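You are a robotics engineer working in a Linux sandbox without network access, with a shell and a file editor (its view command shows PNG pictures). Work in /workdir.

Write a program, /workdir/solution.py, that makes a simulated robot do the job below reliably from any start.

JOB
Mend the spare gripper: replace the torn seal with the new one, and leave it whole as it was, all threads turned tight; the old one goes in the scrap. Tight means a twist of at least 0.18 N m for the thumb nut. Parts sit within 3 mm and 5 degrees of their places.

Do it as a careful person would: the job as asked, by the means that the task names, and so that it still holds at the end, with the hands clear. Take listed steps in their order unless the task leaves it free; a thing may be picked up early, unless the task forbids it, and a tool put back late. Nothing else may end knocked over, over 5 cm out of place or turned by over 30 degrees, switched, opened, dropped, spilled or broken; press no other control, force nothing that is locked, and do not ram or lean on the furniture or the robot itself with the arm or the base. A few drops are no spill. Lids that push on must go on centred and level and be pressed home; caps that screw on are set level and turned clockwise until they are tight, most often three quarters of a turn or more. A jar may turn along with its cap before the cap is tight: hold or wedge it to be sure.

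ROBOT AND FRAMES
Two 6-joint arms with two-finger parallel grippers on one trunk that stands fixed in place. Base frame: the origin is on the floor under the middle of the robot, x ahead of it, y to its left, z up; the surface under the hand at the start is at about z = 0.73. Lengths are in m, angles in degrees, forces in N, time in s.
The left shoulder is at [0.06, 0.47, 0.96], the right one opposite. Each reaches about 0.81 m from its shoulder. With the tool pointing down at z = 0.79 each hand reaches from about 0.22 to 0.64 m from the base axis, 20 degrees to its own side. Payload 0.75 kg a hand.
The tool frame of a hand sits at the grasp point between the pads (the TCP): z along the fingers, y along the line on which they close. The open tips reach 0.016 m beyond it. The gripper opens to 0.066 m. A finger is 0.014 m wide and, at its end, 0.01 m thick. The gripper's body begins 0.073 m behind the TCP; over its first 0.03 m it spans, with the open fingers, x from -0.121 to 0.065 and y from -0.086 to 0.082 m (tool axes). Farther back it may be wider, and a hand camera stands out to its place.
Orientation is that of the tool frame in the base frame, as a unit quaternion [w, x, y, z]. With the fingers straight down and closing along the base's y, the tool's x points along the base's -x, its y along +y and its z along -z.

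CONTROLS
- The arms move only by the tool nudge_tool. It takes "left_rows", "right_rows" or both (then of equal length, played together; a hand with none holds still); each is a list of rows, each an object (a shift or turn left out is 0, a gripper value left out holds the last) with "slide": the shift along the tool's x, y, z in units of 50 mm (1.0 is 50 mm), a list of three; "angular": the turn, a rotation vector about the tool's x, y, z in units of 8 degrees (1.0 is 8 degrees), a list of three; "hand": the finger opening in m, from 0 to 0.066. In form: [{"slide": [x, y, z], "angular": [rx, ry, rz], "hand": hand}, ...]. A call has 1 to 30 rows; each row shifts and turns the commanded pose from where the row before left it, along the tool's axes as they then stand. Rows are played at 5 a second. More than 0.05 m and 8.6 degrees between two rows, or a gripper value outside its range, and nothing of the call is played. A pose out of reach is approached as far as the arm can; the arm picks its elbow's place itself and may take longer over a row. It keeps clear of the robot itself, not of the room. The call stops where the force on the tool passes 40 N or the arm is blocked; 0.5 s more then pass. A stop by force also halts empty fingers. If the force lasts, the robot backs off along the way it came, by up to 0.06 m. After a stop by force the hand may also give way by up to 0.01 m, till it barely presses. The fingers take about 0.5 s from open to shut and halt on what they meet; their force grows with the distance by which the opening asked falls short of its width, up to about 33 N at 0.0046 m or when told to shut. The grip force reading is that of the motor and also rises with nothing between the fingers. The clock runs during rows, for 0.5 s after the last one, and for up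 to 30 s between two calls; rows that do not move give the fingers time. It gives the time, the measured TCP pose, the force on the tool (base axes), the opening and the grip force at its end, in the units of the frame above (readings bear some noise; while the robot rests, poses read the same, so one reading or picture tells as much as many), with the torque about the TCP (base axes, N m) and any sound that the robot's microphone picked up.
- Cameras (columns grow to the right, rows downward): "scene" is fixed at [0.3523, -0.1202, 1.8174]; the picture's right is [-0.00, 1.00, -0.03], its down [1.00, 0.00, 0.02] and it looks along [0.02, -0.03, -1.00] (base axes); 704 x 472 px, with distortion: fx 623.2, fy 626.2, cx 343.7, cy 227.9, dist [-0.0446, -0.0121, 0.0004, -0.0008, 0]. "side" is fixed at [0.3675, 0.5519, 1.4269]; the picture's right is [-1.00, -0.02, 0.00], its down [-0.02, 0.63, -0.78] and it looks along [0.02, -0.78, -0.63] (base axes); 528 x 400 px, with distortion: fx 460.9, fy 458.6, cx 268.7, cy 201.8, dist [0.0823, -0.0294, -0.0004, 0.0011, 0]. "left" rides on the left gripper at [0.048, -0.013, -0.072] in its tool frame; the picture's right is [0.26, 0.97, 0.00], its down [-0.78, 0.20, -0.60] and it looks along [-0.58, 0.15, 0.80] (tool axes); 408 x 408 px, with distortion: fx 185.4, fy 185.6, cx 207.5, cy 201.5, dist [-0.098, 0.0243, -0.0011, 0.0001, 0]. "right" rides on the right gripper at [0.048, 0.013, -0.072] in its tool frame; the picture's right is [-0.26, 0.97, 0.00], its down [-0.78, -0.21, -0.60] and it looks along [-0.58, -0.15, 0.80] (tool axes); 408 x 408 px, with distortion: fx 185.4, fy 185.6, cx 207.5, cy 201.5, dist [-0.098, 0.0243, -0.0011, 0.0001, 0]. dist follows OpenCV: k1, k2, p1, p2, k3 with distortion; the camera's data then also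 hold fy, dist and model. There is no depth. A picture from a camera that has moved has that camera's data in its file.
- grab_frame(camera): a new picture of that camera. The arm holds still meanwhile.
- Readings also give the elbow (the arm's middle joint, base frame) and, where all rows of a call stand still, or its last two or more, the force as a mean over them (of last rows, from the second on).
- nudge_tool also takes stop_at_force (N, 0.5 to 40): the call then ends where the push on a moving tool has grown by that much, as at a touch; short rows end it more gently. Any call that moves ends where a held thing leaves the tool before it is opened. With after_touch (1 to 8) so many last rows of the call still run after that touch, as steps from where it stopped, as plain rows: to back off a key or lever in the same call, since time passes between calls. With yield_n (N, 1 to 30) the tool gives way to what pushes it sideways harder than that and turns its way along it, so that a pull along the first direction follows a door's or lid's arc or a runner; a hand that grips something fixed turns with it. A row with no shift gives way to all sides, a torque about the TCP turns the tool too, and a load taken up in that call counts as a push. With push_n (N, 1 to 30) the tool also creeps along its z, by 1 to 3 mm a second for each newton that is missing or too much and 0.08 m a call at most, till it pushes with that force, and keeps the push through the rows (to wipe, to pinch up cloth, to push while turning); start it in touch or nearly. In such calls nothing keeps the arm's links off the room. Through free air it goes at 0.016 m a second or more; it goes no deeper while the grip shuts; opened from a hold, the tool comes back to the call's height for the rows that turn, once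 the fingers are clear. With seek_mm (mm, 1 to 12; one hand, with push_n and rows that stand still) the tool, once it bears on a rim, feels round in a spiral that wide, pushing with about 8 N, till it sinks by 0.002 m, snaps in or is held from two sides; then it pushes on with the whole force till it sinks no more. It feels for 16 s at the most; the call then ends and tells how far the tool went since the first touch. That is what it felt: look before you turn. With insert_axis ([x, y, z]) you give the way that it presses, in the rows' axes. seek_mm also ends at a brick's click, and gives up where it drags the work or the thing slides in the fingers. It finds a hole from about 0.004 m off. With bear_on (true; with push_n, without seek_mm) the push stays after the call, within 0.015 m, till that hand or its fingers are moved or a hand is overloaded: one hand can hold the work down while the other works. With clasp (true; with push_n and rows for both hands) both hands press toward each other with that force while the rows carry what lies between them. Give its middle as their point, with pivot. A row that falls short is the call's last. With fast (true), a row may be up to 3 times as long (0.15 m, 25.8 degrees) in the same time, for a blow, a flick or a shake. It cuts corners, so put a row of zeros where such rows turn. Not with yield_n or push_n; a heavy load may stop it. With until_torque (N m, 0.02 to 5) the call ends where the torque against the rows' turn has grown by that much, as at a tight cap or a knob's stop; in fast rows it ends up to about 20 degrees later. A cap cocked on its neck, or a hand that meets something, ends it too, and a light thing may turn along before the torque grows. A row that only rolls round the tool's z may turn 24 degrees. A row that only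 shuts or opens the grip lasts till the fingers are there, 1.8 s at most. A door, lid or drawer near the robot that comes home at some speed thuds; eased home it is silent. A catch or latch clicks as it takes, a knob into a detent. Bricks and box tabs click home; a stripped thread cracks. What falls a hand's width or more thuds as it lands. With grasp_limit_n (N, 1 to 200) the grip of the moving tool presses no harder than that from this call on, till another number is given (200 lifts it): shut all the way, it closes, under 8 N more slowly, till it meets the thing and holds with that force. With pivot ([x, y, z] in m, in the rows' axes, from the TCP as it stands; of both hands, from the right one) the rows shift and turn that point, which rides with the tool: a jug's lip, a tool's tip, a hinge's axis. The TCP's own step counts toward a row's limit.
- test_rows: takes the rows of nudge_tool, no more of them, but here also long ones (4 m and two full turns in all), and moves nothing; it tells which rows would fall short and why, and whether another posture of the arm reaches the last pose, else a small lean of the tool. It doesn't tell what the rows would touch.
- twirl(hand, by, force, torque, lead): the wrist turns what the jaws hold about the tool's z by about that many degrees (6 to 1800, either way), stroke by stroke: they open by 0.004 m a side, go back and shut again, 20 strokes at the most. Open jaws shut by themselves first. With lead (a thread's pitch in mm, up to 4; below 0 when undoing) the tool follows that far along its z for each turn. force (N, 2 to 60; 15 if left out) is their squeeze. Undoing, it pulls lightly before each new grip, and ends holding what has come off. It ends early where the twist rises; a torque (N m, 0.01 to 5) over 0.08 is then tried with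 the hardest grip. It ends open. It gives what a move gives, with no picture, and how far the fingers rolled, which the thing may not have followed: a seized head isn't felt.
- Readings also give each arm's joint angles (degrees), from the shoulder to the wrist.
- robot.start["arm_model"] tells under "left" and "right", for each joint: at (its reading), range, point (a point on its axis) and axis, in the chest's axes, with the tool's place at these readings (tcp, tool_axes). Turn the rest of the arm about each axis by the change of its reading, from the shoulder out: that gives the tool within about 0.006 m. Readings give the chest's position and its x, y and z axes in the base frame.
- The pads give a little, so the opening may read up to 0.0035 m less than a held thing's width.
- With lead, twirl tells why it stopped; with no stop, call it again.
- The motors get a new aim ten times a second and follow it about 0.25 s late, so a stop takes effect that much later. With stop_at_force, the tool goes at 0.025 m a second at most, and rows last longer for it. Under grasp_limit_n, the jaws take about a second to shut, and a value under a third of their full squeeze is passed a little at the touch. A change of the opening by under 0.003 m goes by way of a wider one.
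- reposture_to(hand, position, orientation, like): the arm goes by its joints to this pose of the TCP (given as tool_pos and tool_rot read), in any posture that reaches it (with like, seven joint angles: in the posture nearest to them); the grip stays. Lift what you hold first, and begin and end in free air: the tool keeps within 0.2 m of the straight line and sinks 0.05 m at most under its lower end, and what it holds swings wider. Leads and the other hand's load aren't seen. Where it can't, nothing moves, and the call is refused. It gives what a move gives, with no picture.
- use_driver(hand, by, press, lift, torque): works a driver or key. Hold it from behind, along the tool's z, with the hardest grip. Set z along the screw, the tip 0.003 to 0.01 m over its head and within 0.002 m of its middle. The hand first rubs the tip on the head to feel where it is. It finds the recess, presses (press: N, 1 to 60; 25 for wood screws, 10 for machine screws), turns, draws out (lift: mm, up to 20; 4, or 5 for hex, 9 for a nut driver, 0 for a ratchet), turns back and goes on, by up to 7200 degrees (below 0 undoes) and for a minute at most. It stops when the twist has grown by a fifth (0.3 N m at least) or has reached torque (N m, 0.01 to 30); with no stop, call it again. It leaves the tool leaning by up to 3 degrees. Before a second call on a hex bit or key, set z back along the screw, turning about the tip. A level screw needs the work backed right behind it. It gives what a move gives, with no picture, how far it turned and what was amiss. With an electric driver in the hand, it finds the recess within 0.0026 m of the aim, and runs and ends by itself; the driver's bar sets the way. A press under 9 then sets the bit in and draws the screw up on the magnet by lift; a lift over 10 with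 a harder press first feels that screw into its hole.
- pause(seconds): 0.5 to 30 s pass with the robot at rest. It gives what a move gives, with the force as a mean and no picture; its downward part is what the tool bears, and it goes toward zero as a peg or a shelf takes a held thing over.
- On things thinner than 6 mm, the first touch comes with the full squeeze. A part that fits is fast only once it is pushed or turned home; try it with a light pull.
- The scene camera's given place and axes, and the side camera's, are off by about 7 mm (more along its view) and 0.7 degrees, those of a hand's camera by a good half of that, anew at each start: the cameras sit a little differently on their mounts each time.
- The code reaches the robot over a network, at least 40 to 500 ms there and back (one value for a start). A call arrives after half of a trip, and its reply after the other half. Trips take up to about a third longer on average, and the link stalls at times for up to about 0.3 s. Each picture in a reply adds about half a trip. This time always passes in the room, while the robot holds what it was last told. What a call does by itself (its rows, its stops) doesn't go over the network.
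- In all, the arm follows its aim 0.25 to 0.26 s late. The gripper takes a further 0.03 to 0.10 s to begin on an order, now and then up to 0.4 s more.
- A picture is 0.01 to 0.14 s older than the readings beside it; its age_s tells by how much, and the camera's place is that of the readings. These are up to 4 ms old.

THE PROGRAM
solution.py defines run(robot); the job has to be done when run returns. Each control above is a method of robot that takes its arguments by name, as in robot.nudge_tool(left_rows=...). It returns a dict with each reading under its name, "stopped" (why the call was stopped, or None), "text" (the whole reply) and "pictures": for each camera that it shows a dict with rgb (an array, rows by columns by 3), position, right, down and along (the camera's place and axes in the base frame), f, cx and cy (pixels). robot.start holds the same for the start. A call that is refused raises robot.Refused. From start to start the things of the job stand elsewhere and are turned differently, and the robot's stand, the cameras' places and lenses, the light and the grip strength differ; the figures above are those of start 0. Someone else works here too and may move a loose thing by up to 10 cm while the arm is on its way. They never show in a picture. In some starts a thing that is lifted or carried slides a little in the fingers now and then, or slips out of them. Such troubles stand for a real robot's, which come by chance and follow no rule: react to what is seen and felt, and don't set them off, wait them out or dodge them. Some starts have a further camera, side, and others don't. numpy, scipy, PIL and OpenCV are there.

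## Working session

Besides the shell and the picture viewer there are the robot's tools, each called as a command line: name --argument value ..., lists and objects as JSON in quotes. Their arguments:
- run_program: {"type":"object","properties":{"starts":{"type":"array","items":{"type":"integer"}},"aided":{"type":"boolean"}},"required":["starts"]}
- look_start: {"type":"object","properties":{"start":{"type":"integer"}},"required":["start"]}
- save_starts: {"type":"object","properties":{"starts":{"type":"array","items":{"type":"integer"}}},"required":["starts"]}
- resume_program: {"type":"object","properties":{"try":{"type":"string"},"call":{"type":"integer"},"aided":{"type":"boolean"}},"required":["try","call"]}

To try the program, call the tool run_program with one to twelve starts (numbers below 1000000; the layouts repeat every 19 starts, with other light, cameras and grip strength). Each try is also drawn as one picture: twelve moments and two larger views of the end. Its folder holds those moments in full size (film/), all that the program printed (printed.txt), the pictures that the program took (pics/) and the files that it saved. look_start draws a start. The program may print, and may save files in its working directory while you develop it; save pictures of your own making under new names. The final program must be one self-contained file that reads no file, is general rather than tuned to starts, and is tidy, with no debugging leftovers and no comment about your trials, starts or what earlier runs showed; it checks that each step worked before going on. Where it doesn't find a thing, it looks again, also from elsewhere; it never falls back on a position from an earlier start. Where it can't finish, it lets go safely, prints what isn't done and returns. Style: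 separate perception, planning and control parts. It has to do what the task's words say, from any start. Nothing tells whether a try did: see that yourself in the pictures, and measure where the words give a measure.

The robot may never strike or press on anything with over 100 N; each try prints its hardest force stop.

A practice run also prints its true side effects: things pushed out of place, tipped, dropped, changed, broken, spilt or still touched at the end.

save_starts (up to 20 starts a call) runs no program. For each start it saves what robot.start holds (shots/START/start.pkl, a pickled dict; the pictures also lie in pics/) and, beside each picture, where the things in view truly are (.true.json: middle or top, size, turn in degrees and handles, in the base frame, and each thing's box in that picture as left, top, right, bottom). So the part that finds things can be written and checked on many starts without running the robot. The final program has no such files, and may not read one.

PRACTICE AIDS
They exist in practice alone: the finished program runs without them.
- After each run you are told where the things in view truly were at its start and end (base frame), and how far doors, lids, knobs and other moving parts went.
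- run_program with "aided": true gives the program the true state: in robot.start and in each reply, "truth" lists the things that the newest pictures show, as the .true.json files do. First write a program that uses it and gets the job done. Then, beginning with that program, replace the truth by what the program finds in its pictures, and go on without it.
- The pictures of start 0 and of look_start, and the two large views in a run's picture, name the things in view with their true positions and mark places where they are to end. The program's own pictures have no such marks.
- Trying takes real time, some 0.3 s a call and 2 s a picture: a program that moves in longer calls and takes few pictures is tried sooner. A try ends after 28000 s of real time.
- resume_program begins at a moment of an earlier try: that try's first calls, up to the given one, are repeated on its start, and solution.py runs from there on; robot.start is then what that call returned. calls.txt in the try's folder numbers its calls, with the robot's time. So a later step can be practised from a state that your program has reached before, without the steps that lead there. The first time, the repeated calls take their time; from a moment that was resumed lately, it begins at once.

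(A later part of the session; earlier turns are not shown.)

```bash
cd /workdir && ls -la . src && wc -l src/* && cat build.sh
```

```text
.:
total 168
drwxr-xr-x  9 agent agent  4096 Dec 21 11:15 .
drwxr-xr-x 22 root  root   4096 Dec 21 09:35 ..
drwxr-xr-x  2 agent agent  4096 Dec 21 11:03 __pycache__
-rwxr-xr-x  1 agent agent   234 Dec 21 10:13 build.sh
-rw-r--r--  1 agent agent  3726 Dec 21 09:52 dev.py
-rw-r--r--  1 agent agent  1646 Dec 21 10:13 devlog.py
-rw-r--r--  1 agent agent  4227 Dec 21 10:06 exp1.py
-rw-r--r--  1 agent agent  2627 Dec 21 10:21 exp2.py
-rw-r--r--  1 agent agent  1410 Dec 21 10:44 exp3.py
-rw-r--r--  1 agent agent  3369 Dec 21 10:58 exp4.py
-rw-r--r--  1 agent agent  1186 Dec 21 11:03 exp5.py
-rw-r--r--  1 agent agent  5473 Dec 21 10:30 expbase.py
-rw-r--r--  1 agent agent  2852 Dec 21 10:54 jfit.py
-rw-r--r--  1 agent agent   750 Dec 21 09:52 kin_dev.py
-rw-r--r--  1 agent agent  2644 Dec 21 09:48 model_dev.py
-rw-r--r--  1 agent agent   779 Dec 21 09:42 mont.py
drwxr-xr-x  2 agent agent  4096 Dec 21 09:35 pics
drwxr-xr-x 15 agent agent  4096 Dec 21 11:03 runs
drwxr-xr-x 21 agent agent  4096 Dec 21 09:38 shots
-rw-r--r--  1 agent agent 47826 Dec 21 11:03 solution.py
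drwxr-xr-x  2 agent agent  4096 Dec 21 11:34 src
drwxr-xr-x  3 agent agent  4096 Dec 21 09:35 start0
-rw-r--r--  1 agent agent   304 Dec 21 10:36 t1.py
-rw-r--r--  1 agent agent  2072 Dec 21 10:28 t2.py
-rw-r--r--  1 agent agent  1337 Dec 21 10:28 t3.py
-rw-r--r--  1 agent agent  1909 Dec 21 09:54 t4.py
-rw-r--r--  1 agent agent  2625 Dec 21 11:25 t5.py
drwxr-xr-x  2 agent agent  4096 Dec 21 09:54 tmp

src:
total 100
drwxr-xr-x 2 agent agent  4096 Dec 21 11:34 .
drwxr-xr-x 9 agent agent  4096 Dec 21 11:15 ..
-rw-r--r-- 1 agent agent  2119 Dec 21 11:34 a_geometry.py
-rw-r--r-- 1 agent agent 20478 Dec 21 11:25 b_vision.py
-rw-r--r-- 1 agent agent  7308 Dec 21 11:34 c_models.py
-rw-r--r-- 1 agent agent  4410 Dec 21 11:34 d_calibration.py
-rw-r--r-- 1 agent agent  5065 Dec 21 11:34 d_world.py
-rw-r--r-- 1 agent agent  9863 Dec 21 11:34 d_zeyes.py
-rw-r--r-- 1 agent agent  4271 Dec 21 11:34 e_kinematics.py
-rw-r--r-- 1 agent agent 12183 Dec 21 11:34 f_planning.py
-rw-r--r-- 1 agent agent  8395 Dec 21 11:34 g_arm.py
   95 src/a_geometry.py
  399 src/b_vision.py
  161 src/c_models.py
   94 src/d_calibration.py
  103 src/d_world.py
  199 src/d_zeyes.py
   86 src/e_kinematics.py
  249 src/f_planning.py
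  182 src/g_arm.py
 1568 total
#!/bin/bash
# usage: build.sh main.py [...]  (dev)   |  build.sh final
cd /workdir
if [ "$1" = final ]; then cat src/[a-z]_*.py > solution.py; else cat src/[a-z]_*.py devlog.py "$@" > solution.py; fi
python3 -m py_compile solution.py
```

```bash
cd /workdir && cat src/a_geometry.py src/b_vision.py
```

```text
from itertools import islice

import cv2
import numpy as np
from scipy.spatial import ConvexHull
from scipy.spatial.transform import Rotation

MM = 1e-3
DEG = np.pi / 180


# ----------------------------------------------------------------------------
# Rigid transforms
# ----------------------------------------------------------------------------

def pose(position=(0, 0, 0), rotation=None):
    T = np.eye(4)
    T[:3, 3] = position
    if rotation is not None:
        T[:3, :3] = rotation
    return T


def rot(vector):
    return cv2.Rodrigues(np.array(vector, float))[0]


def rotvec(R):
    return Rotation.from_matrix(R).as_rotvec()


def shift(x=0.0, y=0.0, z=0.0):
    return pose((x, y, z))


def turn(x=0.0, y=0.0, z=0.0):
    return pose(rotation=rot((x, y, z)))


def inv(T):
    return pose(-T[:3, :3].T @ T[:3, 3], T[:3, :3].T)


def apply(T, points):
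    return np.asarray(points) @ T[:3, :3].T + T[:3, 3]


def step(twist):
    """The transform that shifts by twist[:3] and turns by twist[3:]."""
    return pose(twist[:3], rot(twist[3:]))


def gap(A, B):
    """The twist, in A's own axes, that leads from A to B."""
    D = inv(A) @ B
    return np.r_[D[:3, 3], rotvec(D[:3, :3])]


def skew(v):
    return np.array([[0, -v[2], v[1]], [v[2], 0, -v[0]], [-v[1], v[0], 0]])


def adjoint(T):
    """Maps a twist given in frame T to the frame that T is given in."""
    R = T[:3, :3]
    return np.block([[R, skew(T[:3, 3]) @ R], [np.zeros((3, 3)), R]])


def unit(v):
    v = np.asarray(v, float)
    return v / (np.linalg.norm(v, axis=-1, keepdims=True) + 1e-12)


def wrap(angle, period=2 * np.pi):
    return (angle + period / 2) % period - period / 2


def yaw_of(T):
    return np.arctan2(T[1, 0] - T[0, 1], T[0, 0] + T[1, 1])


def tilt_of(T):
    return np.arccos(np.clip(T[2, 2], -1, 1))


def upright(position, yaw=0.0):
    return pose(position, rot((0, 0, yaw)))


def spread(shift_mm, turn_deg):
    """A diagonal pose covariance from standard deviations."""
    return np.diag(np.r_[np.broadcast_to(shift_mm, 3) * MM, np.broadcast_to(turn_deg, 3) * DEG] ** 2)


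FLIP = turn(y=np.pi)


# ----------------------------------------------------------------------------
# Perception: pictures, shapes and the edge fit
# ----------------------------------------------------------------------------

class Picture:
    """One camera picture with its lens and the pose that was reported for it."""

    def __init__(self, data):
        self.rgb = np.ascontiguousarray(data["rgb"][:, :, :3], np.uint8)
        self.height, self.width = self.rgb.shape[:2]
        self.K = np.array([[data["f"], 0, data["cx"]], [0, data.get("fy", data["f"]), data["cy"]], [0, 0, 1.0]])
        self.dist = np.array(data.get("dist", np.zeros(5)), float)
        axes = np.array([data["right"], data["down"], data["along"]], float).T
        self.reported = pose(data["position"], Rotation.from_matrix(axes).as_matrix())
        self.lab = self._balanced_lab()
        smooth = cv2.GaussianBlur(self.lab, (0, 0), 0.6)
        self.dx = cv2.Scharr(smooth, cv2.CV_32F, 1, 0, scale=1 / 32)
        self.dy = cv2.Scharr(smooth, cv2.CV_32F, 0, 1, scale=1 / 32)

    def _balanced_lab(self):
        """Lab colours, scaled so that the bench and the walls come out a fixed neutral grey."""
        rgb = self.rgb.astype(np.float32) / 255
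        flat = rgb[::3, ::3].reshape(-1, 3)
        top, low = flat.max(1), flat.min(1)
        plain = (top - low < 0.33 * top) & (top < 0.98) & (top > 0.45 * np.percentile(top, 90))
        grey = np.median(flat[plain] if plain.sum() > 50 else flat, 0) + 1e-3
        self.balanced = rgb * (0.62 / grey).astype(np.float32)
        return cv2.cvtColor(np.clip(self.balanced, 0, 1), cv2.COLOR_RGB2Lab)

    def project(self, points):
        """Pixels of points given in the camera's frame."""
        z = np.maximum(points[..., 2], 1e-4)
        x, y = np.clip(points[..., 0] / z, -3, 3), np.clip(points[..., 1] / z, -3, 3)
        k1, k2, p1, p2, k3 = self.dist
        r2 = x * x + y * y
        bounded = np.minimum(r2, 2.0 * (self.width / self.K[0, 0]) ** 2 / 3)
        radial = 1 + bounded * (k1 + bounded * (k2 + bounded * k3))
        u = x * radial + 2 * p1 * x * y + p2 * (r2 + 2 * x * x)
        v = y * radial + 2 * p2 * x * y + p1 * (r2 + 2 * y * y)
        return np.stack([u * self.K[0, 0] + self.K[0, 2], v * self.K[1, 1] + self.K[1, 2]], -1)

    def rays(self, pixels):
        """Directions (z = 1) in the camera's frame through the given pixels."""
        pixels = np.asarray(pixels, float).reshape(-1, 1, 2)
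        stop = (cv2.TERM_CRITERIA_COUNT, 20, 0)
        xy = cv2.undistortPointsIter(pixels, self.K, self.dist, None, None, stop)[:, 0]
        return np.c_[xy, np.ones(len(xy))]

    def inside(self, pixels, border=2):
        u, v = pixels[..., 0], pixels[..., 1]
        return (u > border) & (v > border) & (u < self.width - 1 - border) & (v < self.height - 1 - border)

    @staticmethod
    def sample(image, pixels):
        grid = np.atleast_3d(pixels.T).T.astype(np.float32) if pixels.ndim == 2 else pixels.astype(np.float32)
        values = cv2.remap(image, grid[..., 0], grid[..., 1], cv2.INTER_LINEAR, borderMode=cv2.BORDER_REPLICATE)
        return values[0] if pixels.ndim == 2 else values


# What an edge looks like: the direction, in Lab, in which the inside differs from the outside.
ANY = (0.0, 0.0, 0.0)
DARK = (-1.0, 0.0, 0.0)
LIGHT = (1.0, 0.0, 0.0)
YELLOW = (0.0, 0.1, 1.0)
BLUE = (0.0, 0.0, -1.0)
NAVY = (-0.7, 0.0, -0.7)
RED = (0.0, 1.0, 0.3)


class Shape:
    """Edge samples of a rigid thing, and the convex solids with which it hides others."""

    FIELDS = ("point", "tangent", "face", "wall", "outward", "look", "outline_only", "crease_only", "weight")

    def __init__(self):
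        self.samples = {name: [] for name in self.FIELDS}
        self.solids = []
        self.corners = []

    def add(self, point, tangent, face, wall, outward=None, look=ANY, only=None, weight=1.0):
        """Edge points between two faces; `outward` leads away from the side that `look` describes."""
        count = len(point)
        outward = wall if outward is None else outward
        for name, value in zip(self.FIELDS[:6], (point, unit(tangent), unit(face), unit(wall), unit(outward), look)):
            self.samples[name].append(np.broadcast_to(np.asarray(value, float), (count, 3)))
        for name, value in zip(self.FIELDS[6:], (only == "outline", only == "crease", weight)):
            self.samples[name].append(np.full(count, value))

    def line(self, a, b, face, wall, pitch=2.5 * MM, **options):
        a, b = np.asarray(a, float), np.asarray(b, float)
        count = max(2, round(float(np.linalg.norm(b - a)) / pitch))
        t = (np.arange(count)[:, None] + 1) / (count + 1)
        self.add(a + t * (b - a), b - a, face, wall, **options)

    def circle(self, centre, radius, up, hole=False, count=32, **options):
        angle = (np.arange(count) + 0.5) * 2 * np.pi / count
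        radial = np.c_[np.cos(angle), np.sin(angle), np.zeros(count)]
        wall = -radial if hole else radial
        face = np.array([0, 0, up])
        self.add(np.asarray(centre) + radius * radial, np.cross([0, 0, 1], radial), face,
                 face if hole else wall, outward=-wall if hole else None, **options)

    def opening(self, centre, half_x, half_y, **options):
        """The rim of a rectangular hole in a face that looks up."""
        signs = np.array([[1, 1, 0], [-1, 1, 0], [-1, -1, 0], [1, -1, 0]])
        corner = np.asarray(centre) + signs * [half_x, half_y, 0]
        for k in range(4):
            outward = signs[k] + signs[(k + 1) % 4]
            self.line(corner[k], corner[(k + 1) % 4], (0, 0, 1), (0, 0, 1), outward=outward, **options)

    def solid(self, corners):
        corners = np.asarray(corners, float)
        self.solids.append(np.unique(np.round(ConvexHull(corners).equations, 7), axis=0))
        self.corners.append(corners)

    def block(self, low, high, z0, z1, top=None, edges="tsb", hides=True, **options):
        """A box, or with `top` a tapered one; `edges` picks its top, side and bottom edges."""
        def ring(lo, hi, z):
            return np.array([[hi[0], hi[1], z], [lo[0], hi[1], z], [lo[0], lo[1], z], [hi[0], lo[1], z]])
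        under, over = ring(low, high, z0), ring(*(top or (low, high)), z1)
        walls = [np.cross(under[(k + 1) % 4] - under[k], over[k] - under[k]) for k in range(4)]
        for k in range(4):
            following = (k + 1) % 4
            if "t" in edges:
                self.line(over[k], over[following], (0, 0, 1), walls[k], **options)
            if "b" in edges:
                self.line(under[k], under[following], (0, 0, -1), walls[k], **options)
            if "s" in edges:
                self.line(under[k], over[k], walls[k - 1], walls[k], **options)
        if hides:
            self.solid(np.r_[under, over])

    def cylinder(self, centre, radius, z0, z1):
        angle = np.arange(12) * np.pi / 6
        ring = np.asarray(centre) + radius * np.c_[np.cos(angle), np.sin(angle)]
        self.solid(np.r_[np.c_[ring, np.full(12, z0)], np.c_[ring, np.full(12, z1)]])

    def include(self, other, T=np.eye(4), edges=True):
        if edges:
            for name in self.FIELDS:
                value = getattr(other, name)
                if name == "point":
                    value = apply(T, value)
                elif name in ("tangent", "face", "wall", "outward"):
                    value = value @ T[:3, :3].T
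                self.samples[name].append(value)
        for corners in other.corners:
            self.solid(apply(T, corners))
        return self

    def done(self):
        for name, parts in self.samples.items():
            setattr(self, name, np.concatenate(parts) if parts else np.zeros((0, 3)))
        most = max(map(len, self.solids))
        self.planes = np.array([np.resize(planes, (most, 4)) for planes in self.solids], np.float32).transpose(1, 0, 2)
        return self

    def thinned(self, count):
        """A copy with at most so many samples."""
        thin = Shape()
        thin.planes = self.planes
        for name in self.FIELDS:
            setattr(thin, name, getattr(self, name)[::len(self.point) // count + 1])
        return thin

    def hides(self, eye, points, margin=0.0):
        """Which of the points cannot be seen from the eye; all in the shape's frame."""
        start = np.float32(self.planes[..., :3] @ eye + self.planes[..., 3] - margin)[..., None]
        rate = self.planes[..., :3] @ np.float32(points - eye).T + np.float32(1e-12)
        crossing = -start / rate
        enter = np.where(rate < 0, crossing, 0).max(0)
        leave = np.where(rate < 0, 1, crossing).min(0)
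        return (np.maximum(enter, 0) < np.minimum(leave, 1)).any(0)


class Outline:
    """The visible edge samples of a shape at pose T in the camera's frame, and how they move with it."""

    def __init__(self, picture, shape, T, blockers=(), spacing=1.5):
        eye = inv(T)[:3, 3]
        sight = unit(eye - shape.point)
        front_face = np.sum(sight * shape.face, 1) > 0
        front_wall = np.sum(sight * shape.wall, 1) > 0
        keep = front_face | front_wall
        keep &= ~(shape.outline_only & front_face & front_wall)
        keep &= ~(shape.crease_only & (front_face != front_wall))
        seen = apply(T, shape.point)
        pixel = picture.project(seen)
        keep &= picture.inside(pixel, 3) & (seen[:, 2] > 0.01)
        index = np.flatnonzero(keep)
        index = index[~shape.hides(eye, shape.point[index], -0.15 * MM)]
        for blocker, place, margin in blockers:
            back = inv(place)
            index = index[~blocker.hides(back[:3, 3], apply(back, seen[index]), margin)]
        R, point = T[:3, :3], shape.point[index]
        seen, pixel = seen[index], pixel[index]
        lens = np.stack([(picture.project(seen + 1e-5 * axis) - pixel) / 1e-5 for axis in R.T], -1)

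        def flow(direction):
            return np.einsum("nij,nj->ni", lens, direction[index])

        along = flow(shape.tangent)
        normal = unit(along[:, ::-1] * [1, -1])
        outline = (front_face != front_wall)[index, None]
        away = np.where(outline, flow(shape.face + shape.wall), flow(shape.outward))
        normal *= np.where(np.sum(normal * away, 1) < 0, -1, 1)[:, None]
        pull = np.einsum("ni,nij->nj", normal, lens)
        self.index, self.pixel, self.normal = index, pixel, normal
        self.jacobian = np.c_[pull, np.cross(point, pull)]
        self.look = shape.look[index]
        self.weight = shape.weight[index] * np.clip(np.linalg.norm(along, axis=1) * 2.5 * MM / spacing, 0.1, 1)


class EdgeEvidence:
    """Colour steps found across each sample of an outline, within `reach` pixels."""

    PITCH = 0.5
    FAINT, CLEAR = 0.8, 3.0

    def __init__(self, picture, outline, reach):
        self.outline = outline
        self.offset = np.arange(-reach, reach + 0.01, self.PITCH)
        normal = outline.normal[:, None]
        tangent = normal[..., ::-1] * [1, -1]
        grid = outline.pixel[:, None] + self.offset[None, :, None] * normal
        dx = sum(picture.sample(picture.dx, grid + side * tangent) for side in (-0.7, 0.7)) / 2
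        dy = sum(picture.sample(picture.dy, grid + side * tangent) for side in (-0.7, 0.7)) / 2
        across = dx * normal[..., :1] + dy * normal[..., 1:]
        lengthwise = dx * tangent[..., :1] + dy * tangent[..., 1:]
        look = outline.look[:, None]
        free = ~outline.look.any(1)[:, None]
        strength = np.where(free, np.linalg.norm(across, axis=2), -np.sum(across * look, 2))
        askew = np.where(free, np.linalg.norm(lengthwise, axis=2), np.abs(np.sum(lengthwise * look, 2)))
        before, here, after = strength[:, :-2], strength[:, 1:-1], strength[:, 2:]
        peak = (here > before) & (here >= after) & (here > self.FAINT)
        straight = np.clip(2 - 3.5 * askew[:, 1:-1] / np.maximum(here, 1e-6), 0, 1)
        excess = np.maximum(here - self.FAINT, 0)
        quality = np.where(peak, straight * excess / (excess + self.CLEAR), 0)
        where = self.offset[1:-1] + self.PITCH * 0.5 * (before - after) / np.minimum(before - 2 * here + after, -1e-9)
        best = np.argsort(-quality, 1)[:, :max(3, int(reach // 2) + 2)]
        self.quality = np.take_along_axis(quality, best, 1)
        self.where = np.where(self.quality > 0, np.take_along_axis(where, best, 1), 1e3)

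    def support(self, moved, sigma):
        """Support from each candidate step when the samples have moved so many pixels."""
        return self.quality * np.exp(-0.5 * ((self.where - moved[..., None]) / sigma) ** 2)

    def score(self, moved, sigma):
        return np.log1p(self.support(moved, sigma).max(-1) / 0.15) @ self.outline.weight

    def equations(self, moved, sigma):
        """Weights and aims (pixels) of the samples for one step of the robust fit."""
        support = self.support(moved, sigma)
        share = support / (support.sum(1, keepdims=True) + 0.1)
        total = share.sum(1)
        return total * self.outline.weight, (share * self.where).sum(1) / np.maximum(total, 1e-9)


class Fit:
    """A shape's pose in the camera's frame, its covariance and how well the picture bears it out."""

    def __init__(self, T, covariance, information=np.zeros((6, 6)), match=0.0, count=0.0, score=0.0):
        self.T, self.covariance, self.information = T, covariance, information
        self.match, self.count, self.score = match, count, score


EDGE_NOISE = 0.9


def settle_edges(evidence, twist, prior_twist, prior_information, sigmas):
    """Robust least squares on linearised edges; returns the twist and the edges' information."""
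    J = evidence.outline.jacobian
    for sigma in sigmas:
        weight, aim = evidence.equations(J @ twist, sigma)
        weight = weight / max(EDGE_NOISE, sigma) ** 2
        information = J.T @ (J * weight[:, None])
        twist = np.linalg.solve(information + prior_information,
                                J.T @ (weight * aim) + prior_information @ prior_twist)
    return twist, information


def polish(picture, shape, T, prior, prior_information, blockers, rounds=2):
    """Draws the shape onto the nearest edges."""
    for _ in range(rounds):
        outline = Outline(picture, shape, T, blockers)
        if len(outline.index) < 6:
            return None
        evidence = EdgeEvidence(picture, outline, 3.5)
        twist, information = settle_edges(evidence, np.zeros(6), gap(T, prior), prior_information, (1.0, 0.8, 0.6, 0.6))
        T = T @ step(twist)
    moved = outline.jacobian @ twist
    off = gap(prior, T)
    count = outline.weight.sum()
    match = (evidence.support(moved, 0.8).max(1) > 0.12) @ outline.weight / count
    score = 0.5 * (evidence.score(moved, 0.7) - 0.35 * count) - 0.5 * off @ prior_information @ off
    return Fit(T, np.linalg.inv(information + prior_information), information, match, count, score)


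def fit_shape(picture, shape, prior, covariance, blockers=(), tries=4):
    """The most likely pose of a shape near a prior one, both in the camera's frame; None if out of sight."""
    outline = Outline(picture, shape, prior, blockers)
    if len(outline.index) < 6:
        return None
    J = outline.jacobian
    prior_information = np.linalg.inv(covariance)
    doubt = np.percentile(np.sqrt(np.einsum("ni,ij,nj->n", J, covariance, J)), 80)
    evidence = EdgeEvidence(picture, outline, float(np.clip(np.ceil(2.5 * doubt + 2), 4, 16)))
    normal = np.random.default_rng(0).standard_normal((300, 6))
    normal[0] = 0
    twists = normal @ np.linalg.cholesky(covariance).T
    coarse = float(np.clip(0.4 * doubt, 1.0, 2.5))
    ranking = np.argsort(-(0.5 * evidence.score(twists @ J.T, coarse) - 0.25 * np.sum(normal ** 2, 1)))
    found = []
    for k in [0, *ranking[:3 * tries]]:
        twist, _ = settle_edges(evidence, twists[k], np.zeros(6), prior_information, np.geomspace(coarse, 0.7, 6))
        found.append((0.5 * evidence.score(J @ twist, 0.8) - 0.5 * twist @ prior_information @ twist, twist))
    distinct = []
    for _, twist in sorted(found, key=lambda entry: -entry[0]):
        if all(np.abs(J @ (twist - other)).max() > 1.0 for other in distinct):
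            distinct.append(twist)
    fits = [polish(picture, shape, prior @ step(twist), prior, prior_information, blockers)
            for twist in distinct[:tries]]
    return max((fit for fit in fits if fit), key=lambda fit: fit.score, default=None)


class TopView(Picture):
    """A picture redrawn on the table's plane, as if its camera had looked straight down."""

    CELL = 2 * MM
    WAYS = 16

    def __init__(self, picture, camera, level, low, high):
        eye = camera[:3, 3]
        x, y = np.meshgrid(np.arange(low[0], high[0], self.CELL), np.arange(low[1], high[1], self.CELL), indexing="ij")
        seen = apply(inv(camera), np.stack([x, y, np.full_like(x, level)], -1))
        pixel = picture.project(seen)
        self.valid = picture.inside(pixel) & (seen[..., 2] > 0.02)
        self.grain = np.linalg.norm(seen, axis=2) ** 1.5 / np.sqrt(eye[2] - level) / picture.K[0, 0]
        self.camera = pose(eye, [[0, 1, 0], [1, 0, 0], [0, 0, -1]])
        self.height, self.width = x.shape
        focal, (row, column) = (eye[2] - level) / self.CELL, (eye[:2] - low) / self.CELL
        self.K = np.array([[focal, 0, column], [0, focal, row], [0, 0, 1]])
        self.lab = picture.sample(cv2.GaussianBlur(picture.lab, (0, 0), 0.6), pixel)
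        smooth = cv2.GaussianBlur(self.lab, (0, 0), 0.7)
        gain = np.clip(self.grain / self.CELL, 1, 3).astype(np.float32)[..., None]
        self.dx = cv2.Scharr(smooth, cv2.CV_32F, 1, 0, scale=1 / 32) * gain
        self.dy = cv2.Scharr(smooth, cv2.CV_32F, 0, 1, scale=1 / 32) * gain

    def project(self, points):
        return points[..., :2] / np.maximum(points[..., 2:], 1e-4) * self.K[0, 0] + self.K[:2, 2]

    def inside(self, pixels, border=0):
        return np.ones(pixels.shape[:-1], bool)

    def answers(self, look, slack):
        """For each way that an edge with this look may face, how well each cell speaks for one nearby."""
        maps = []
        for angle in np.arange(self.WAYS) * 2 * np.pi / self.WAYS:
            c, s = np.float32([np.cos(angle), np.sin(angle)])
            across, lengthwise = self.dx * c + self.dy * s, self.dy * c - self.dx * s
            if any(look):
                strength, askew = -across @ np.float32(look), np.abs(lengthwise @ np.float32(look))
            else:
                strength, askew = np.linalg.norm(across, axis=2), np.linalg.norm(lengthwise, axis=2)
            excess = np.maximum(strength - 0.7, 0)
            quality = excess / (excess + 1.5) * np.clip(2 - 3.2 * askew / np.maximum(strength, 1e-6), 0, 1)
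            maps.append(cv2.GaussianBlur(cv2.dilate(quality, disc(slack / self.CELL)), (0, 0), 0.8))
        clutter = cv2.blur(np.mean(maps, 0), (15, 15))
        return (np.array(maps) - clutter - 0.15) * self.valid


def disc(radius):
    side = 2 * int(round(radius)) + 1
    return cv2.getStructuringElement(cv2.MORPH_ELLIPSE, (side, side))


def sweep(top, shape, rests, tiles, slack):
    """Slides a shape, in each of the rests, over the tiles; returns the best pose on each, best first."""
    shape = shape.thinned(260)
    looks, layer = np.unique(shape.look, axis=0, return_inverse=True)
    maps = np.concatenate([top.answers(look, slack) for look in looks])
    back, found = inv(top.camera), []
    for centre, half in tiles:
        steps = np.arange(-half, half + 1e-6, 1.5 * slack)
        for rest in rests:
            T = shift(*centre) @ rest
            outline = Outline(top, shape, back @ T)
            index, normal = outline.index, outline.normal
            way = np.round(np.arctan2(normal[:, 1], normal[:, 0]) * top.WAYS / (2 * np.pi)).astype(int) % top.WAYS
            moved = top.K[0, 0] / apply(back @ T, shape.point[index])[:, 2:] * steps
            columns, rows = np.round(outline.pixel.T[..., None] + moved).astype(int)
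            votes = maps[(layer.ravel()[index] * top.WAYS + way)[:, None, None],
                         np.clip(rows, 0, top.height - 1)[:, :, None], np.clip(columns, 0, top.width - 1)[:, None]]
            score = np.tensordot(outline.weight / (outline.weight.sum() + 1e-9), votes, 1)
            row, column = np.unravel_index(score.argmax(), score.shape)
            found.append((score[row, column], shift(steps[row], steps[column]) @ T))
    return [T for _, T in sorted(found, key=lambda entry: -entry[0])]
```

```bash
cd /workdir && cat src/c_models.py src/d_calibration.py
```

```text
# ----------------------------------------------------------------------------
# Perception: what the things look like
# ----------------------------------------------------------------------------
# Every thing has its frame in the middle of its underside, with its length along y.

BODY_TOP, SEAL_THICK, PLATE_THICK = 112 * MM, 10 * MM, 9 * MM
PLATE_TOP = BODY_TOP + SEAL_THICK + PLATE_THICK
STUD_Y, STUD_RADIUS, STUD_TOP = 63 * MM, 2.9 * MM, 142.5 * MM
POST_Y, POST_HALF, POST_TOP = 24 * MM, 5.9 * MM, 148.8 * MM
NUT_RADIUS, NUT_HIGH, NUT_NECK, NUT_COLLAR, NUT_TRAVEL = 12.5 * MM, 16 * MM, 7 * MM, 4 * MM, 6.2 * MM
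FINGER_SOCKET, FINGER_HIGH = 26.2 * MM, 78.5 * MM
BLOCK_HIGH, TRAY_FLOOR = 14 * MM, 3.5 * MM
TABLE = 0.73
TIP_REACH = 16 * MM
OPEN = 0.066


def mm(*values):
    return np.array(values, float) * MM


def jaws_shape(width):
    """The robot's own fingers in the tool's frame, with the edges that the hand's camera sees."""
    shape = Shape()
    for side in (1, -1):
        def at(x, y, z):
            return mm(x, side * y, z) + (0, side * width / 2, 0)
        near, far, inner, back = at(8.6, 0, 15.6), at(-1.7, 0, 15.6), at(-23.1, 5.75, -45), at(14.3, 14.6, -15)
        facing = (0.5, 0, -1)
        shape.line(near, far, facing, facing, outward=(0, -side, 0), look=DARK, pitch=1 * MM)
        shape.line(far, inner, facing, facing, outward=(0, -side, 0), look=DARK, pitch=1.5 * MM)
        shape.line(near, back, facing, facing, outward=(1, 0, 0), look=DARK, pitch=1.5 * MM)
        shape.solid([near, far, inner, at(-28, 7, -60), at(18, 24, -33), at(20, 7, -60), at(22, 36, -50),
                     at(-20, 36, -50), at(22, 30, -68), at(-28, 30, -68)])
    return shape.done()


def finger_shape():
    shape = Shape()
    shape.block(mm(-12.9, -12), mm(12.9, 12), 0, FINGER_SOCKET)
    shape.block(mm(-10, -12.2), mm(10, 7.8), FINGER_SOCKET, FINGER_HIGH, top=(mm(-10, -12.2), mm(10, -4.2)), edges="ts")
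    shape.block(mm(-8.6, -14.9), mm(8.6, -12.2), 50.2 * MM, 78.1 * MM, look=RED, only="outline", pitch=1.5 * MM)
    return shape.done()


def nut_shape():
    shape = Shape()
    for height, up in ((NUT_HIGH, 1), (NUT_COLLAR, -1)):
        shape.circle((0, 0, height), NUT_RADIUS, up, look=YELLOW, only="outline")
    for height, up in ((NUT_HIGH, 1), (0, -1)):
        shape.circle((0, 0, height), 3.1 * MM, up, hole=True, look=NAVY, count=12)
    shape.circle((0, 0, 0), NUT_NECK, -1, count=20)
    shape.cylinder((0, 0), NUT_RADIUS, NUT_COLLAR, NUT_HIGH)
    shape.cylinder((0, 0), NUT_NECK, 0, NUT_COLLAR)
    return shape.done()


def slab_shape(half, thick, look, hole_look):
    """A cover plate or a seal, with two slots and two holes."""
    shape = Shape()
    if look == ANY:
        shape.block(-half, half, 0, thick, edges="t")
    else:
        shape.block(-half, half, 0, thick, look=look, only="outline")
    for end in (1, -1):
        shape.opening((0, end * 26.95 * MM, thick), 7.7 * MM, 17.1 * MM, look=hole_look, pitch=1.5 * MM)
        shape.circle((0, end * STUD_Y, thick), 4.1 * MM, 1, hole=True, look=hole_look, count=20)
    return shape.done()


def stand_shape():
    """The foot and the body of the spare gripper."""
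    shape = Shape()
    shape.block(mm(-50.5, -70.5), mm(50.5, 70.5), 0, 5.4 * MM, edges="tb", look=NAVY, only="outline")
    shape.block(mm(-23.5, -74.6), mm(23.5, 74.6), 52.7 * MM, BODY_TOP - 2 * MM, only="outline")
    for end in (1, -1):
        post = np.array([0, end * POST_Y])
        shape.block(post - POST_HALF, post + POST_HALF, BODY_TOP, POST_TOP, edges="t", pitch=1.5 * MM)
        shape.circle((0, end * STUD_Y, STUD_TOP - 1.3 * MM), STUD_RADIUS, 1, only="outline", count=12)
        shape.cylinder((0, end * STUD_Y), STUD_RADIUS, BODY_TOP, STUD_TOP - 1.3 * MM)
    shape.cylinder((0, 0), 31 * MM, 5 * MM, 22 * MM)
    shape.cylinder((0, 0), 24 * MM, 22 * MM, 53 * MM)
    return shape.done()


def tray_shape():
    shape = Shape()
    shape.block(mm(-60, -105), mm(60, 105), 0, 30 * MM, edges="tb", look=RED, only="outline", pitch=4 * MM)
    return shape.done()


def box(half_x, half_y, z0, z1, centre=(0, 0)):
    return np.array([[centre[0] + i * half_x, centre[1] + j * half_y, z] for i in (-1, 1) for j in (-1, 1)
                     for z in (z0, z1)])


def lattice(xs, ys, zs):
    return np.stack(np.meshgrid(xs, ys, zs, indexing="ij"), -1).reshape(-1, 3)


def is_blue(lab):
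    return lab[..., 2] < -26


def is_olive(lab):
    return (lab[..., 2] > 11) & (lab[..., 1] < 0)


def is_brass(lab):
    return (lab[..., 2] > 15) & (np.abs(lab[..., 1] - 4) < 14)


def is_red(lab):
    return lab[..., 1] > 22


def is_pale(lab):
    return (np.hypot(lab[..., 1], lab[..., 2]) < 15) & (lab[..., 0] > 22)


class Kind:
    """A sort of thing: its shape, its colour at some points, its symmetry and the ways in which it can lie."""

    def __init__(self, shape, colour, skin, symmetry, falls=(), leans=(), body=None):
        self.shape, self.colour, self.skin, self.symmetry = shape, colour, skin, symmetry
        self.body = body or shape.corners
        self.hull = np.concatenate(self.body)
        self.middle = (self.hull.min(0) + self.hull.max(0)) / 2
        self.radius = np.linalg.norm((self.hull - self.middle)[:, :2], axis=1).max()
        self.alike = [turn(z=2 * np.pi * k / symmetry) for k in range(symmetry)]
        self.rests = [self.resting(angles) for angles in [(0, 0), *falls]]
        self.leans = [self.resting(angles) for angles in leans]

    def resting(self, angles):
        """The pose that is turned so about x and y, has its middle over the origin and touches the ground."""
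        T = turn(*np.array(angles) * DEG)
        return shift(*-apply(T, self.middle)[:2], -apply(T, self.hull)[:, 2].min()) @ T

    def turned(self, rest):
        """The rest at each turn about the upright that looks different, in steps fine enough for a sweep."""
        period = 2 * np.pi / (self.symmetry if abs(rest[2, 2]) > 0.999 else 1)
        stride = min(15 * DEG, 9 * MM / np.linalg.norm(apply(rest, self.hull)[:, :2], axis=1).max())
        return [turn(z=yaw) @ rest for yaw in np.arange(-period / 2, period / 2, stride)]


SLAB_LEANS = [(14, 0), (28, 0), (45, 0), (62, 0), (0, 25), (0, 50), (0, 75), (12, 25), (12, -25)]
SLAB_SKIN = lattice(mm(-18, 18), mm(-66, -44, -22, 0, 22, 44, 66), [PLATE_THICK])
PLATE = Kind(slab_shape(mm(27.8, 77.7), PLATE_THICK, ANY, DARK), is_pale, SLAB_SKIN, 2, leans=SLAB_LEANS)
NEW_SEAL = Kind(slab_shape(mm(27, 77), SEAL_THICK, BLUE, YELLOW), is_blue, SLAB_SKIN, 2, leans=SLAB_LEANS)
TORN_SEAL = Kind(slab_shape(mm(27, 77), SEAL_THICK, YELLOW, ANY), is_olive, SLAB_SKIN, 2, leans=SLAB_LEANS)
NUT = Kind(nut_shape(), is_brass, lattice(mm(-6, 6), mm(-6, 6), mm(7, 13)), 12, falls=[(90, 0), (180, 0)],
           leans=[(155, 0), (25, 0)])
FINGER = Kind(finger_shape(), is_pale, lattice(mm(-7, 7), mm(0), mm(8, 20, 36)), 1,
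              falls=[(0, 90), (0, -90), (87, 0), (-90, 0)], leans=[(-107, 0)])
TRAY = Kind(tray_shape(), is_red, lattice(mm(-45, 45), mm(-90, -30, 30, 90), [TRAY_FLOOR]), 2,
            body=[box(1.5 * MM, 105 * MM, 0, 30 * MM, mm(x, 0)) for x in (-58.5, 58.5)] +
                 [box(60 * MM, 1.5 * MM, 0, 30 * MM, mm(0, y)) for y in (-103.5, 103.5)])
BLOCK = [box(17 * MM, 60 * MM, 0, BLOCK_HIGH)]
STAND = stand_shape()


# ----------------------------------------------------------------------------
# Perception: where the hands truly are
# ----------------------------------------------------------------------------

class Calibration:
    """Kalman filter over each arm's joint offsets and local error, and the place of the spare gripper."""

    BLOCK = {"left": 0, "right": 12}
    STAND = slice(24, 28)
    LOCAL = spread(1.0, 0.22)
    JITTER = spread(0.35, 0.06)

    def __init__(self, linkages, angles):
        self.linkages = linkages
        self.state = np.zeros(28)
        self.covariance = np.eye(28)
        self.anchor = {}
        for side, first in self.BLOCK.items():
            lever = linkages[side].jacobian(angles[side])[:3]
            information = np.eye(6) / (2.5 * DEG) ** 2 + lever.T @ lever / (10 * MM) ** 2
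            self.covariance[first:first + 6, first:first + 6] = np.linalg.inv(information)
            self.covariance[first + 6:first + 12, first + 6:first + 12] = self.LOCAL
            self.anchor[side] = linkages[side].tool(angles[side])

    def place_stand(self, T):
        self.state[self.STAND] = *T[:3, 3], yaw_of(T)
        self.covariance[self.STAND, :] = self.covariance[:, self.STAND] = 0
        self.covariance[self.STAND, self.STAND] = np.diag([0.05, 0.05, 0.005, 10 * DEG]) ** 2

    def stand(self, state=None):
        x, y, z, yaw = (self.state if state is None else state)[self.STAND]
        return upright((x, y, z), yaw)

    def offsets(self, side):
        return self.state[self.BLOCK[side]:][:6]

    def _local(self, side, read, state):
        """The local error, which fades with the distance from where it was seen."""
        away = gap(self.anchor[side], read)
        keep = np.exp(-np.linalg.norm(away[:3]) / 0.25 - np.linalg.norm(away[3:]) / (150 * DEG))
        return keep, keep * state[self.BLOCK[side] + 6:][:6]

    def true_tool(self, side, q, state=None):
        state = self.state if state is None else state
        linkage = self.linkages[side]
        T = linkage.tool(q + state[self.BLOCK[side]:][:6])
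        _, local = self._local(side, linkage.tool(q), state)
        return pose(T[:3, 3] + local[:3], rot(local[3:]) @ T[:3, :3])

    def angles_for(self, side, T):
        """The angles that the motors read when the tool truly is at T."""
        linkage, offsets = self.linkages[side], self.offsets(side)
        _, local = self._local(side, linkage.tool(linkage.angles(T) - offsets), self.state)
        return linkage.angles(pose(T[:3, 3] - local[:3], rot(-local[3:]) @ T[:3, :3])) - offsets

    def move_anchor(self, side, q):
        read = self.linkages[side].tool(q)
        keep, local = self._local(side, read, self.state)
        part = slice(self.BLOCK[side] + 6, self.BLOCK[side] + 12)
        self.state[part] = local
        self.covariance[part, :] *= keep
        self.covariance[:, part] *= keep
        self.covariance[part, part] += (1 - keep ** 2) * self.LOCAL
        self.anchor[side] = read

    def _linearise(self, side, q, mount, state):
        def seen(values):
            return inv(self.true_tool(side, q, values) @ mount) @ self.stand(values)
        T = seen(state)
        slope = np.zeros((6, 28))
        for k in [*range(self.BLOCK[side], self.BLOCK[side] + 12), *range(24, 28)]:
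            slope[:, k] = gap(T, seen(state + 1e-4 * np.eye(28)[k])) / 1e-4
        carry = adjoint(inv(mount @ T))
        return T, slope, carry @ self.JITTER @ carry.T

    def expect(self, side, q, mount):
        """The spare gripper's expected pose in a hand camera's frame, and its covariance."""
        self.move_anchor(side, q)
        T, slope, jitter = self._linearise(side, q, mount, self.state)
        return T, slope @ self.covariance @ slope.T + jitter

    def update(self, side, q, mount, fit):
        self.move_anchor(side, q)
        state = self.state.copy()
        noise = np.linalg.inv(fit.information + np.linalg.inv(spread(200, 60)))
        for _ in range(3):
            T, slope, jitter = self._linearise(side, q, mount, state)
            gain = self.covariance @ slope.T @ np.linalg.inv(slope @ self.covariance @ slope.T + jitter + noise)
            state = self.state + gain @ (gap(T, fit.T) + slope @ (state - self.state))
        self.state = state
        self.covariance -= gain @ slope @ self.covariance
        self.covariance = (self.covariance + self.covariance.T) / 2
```

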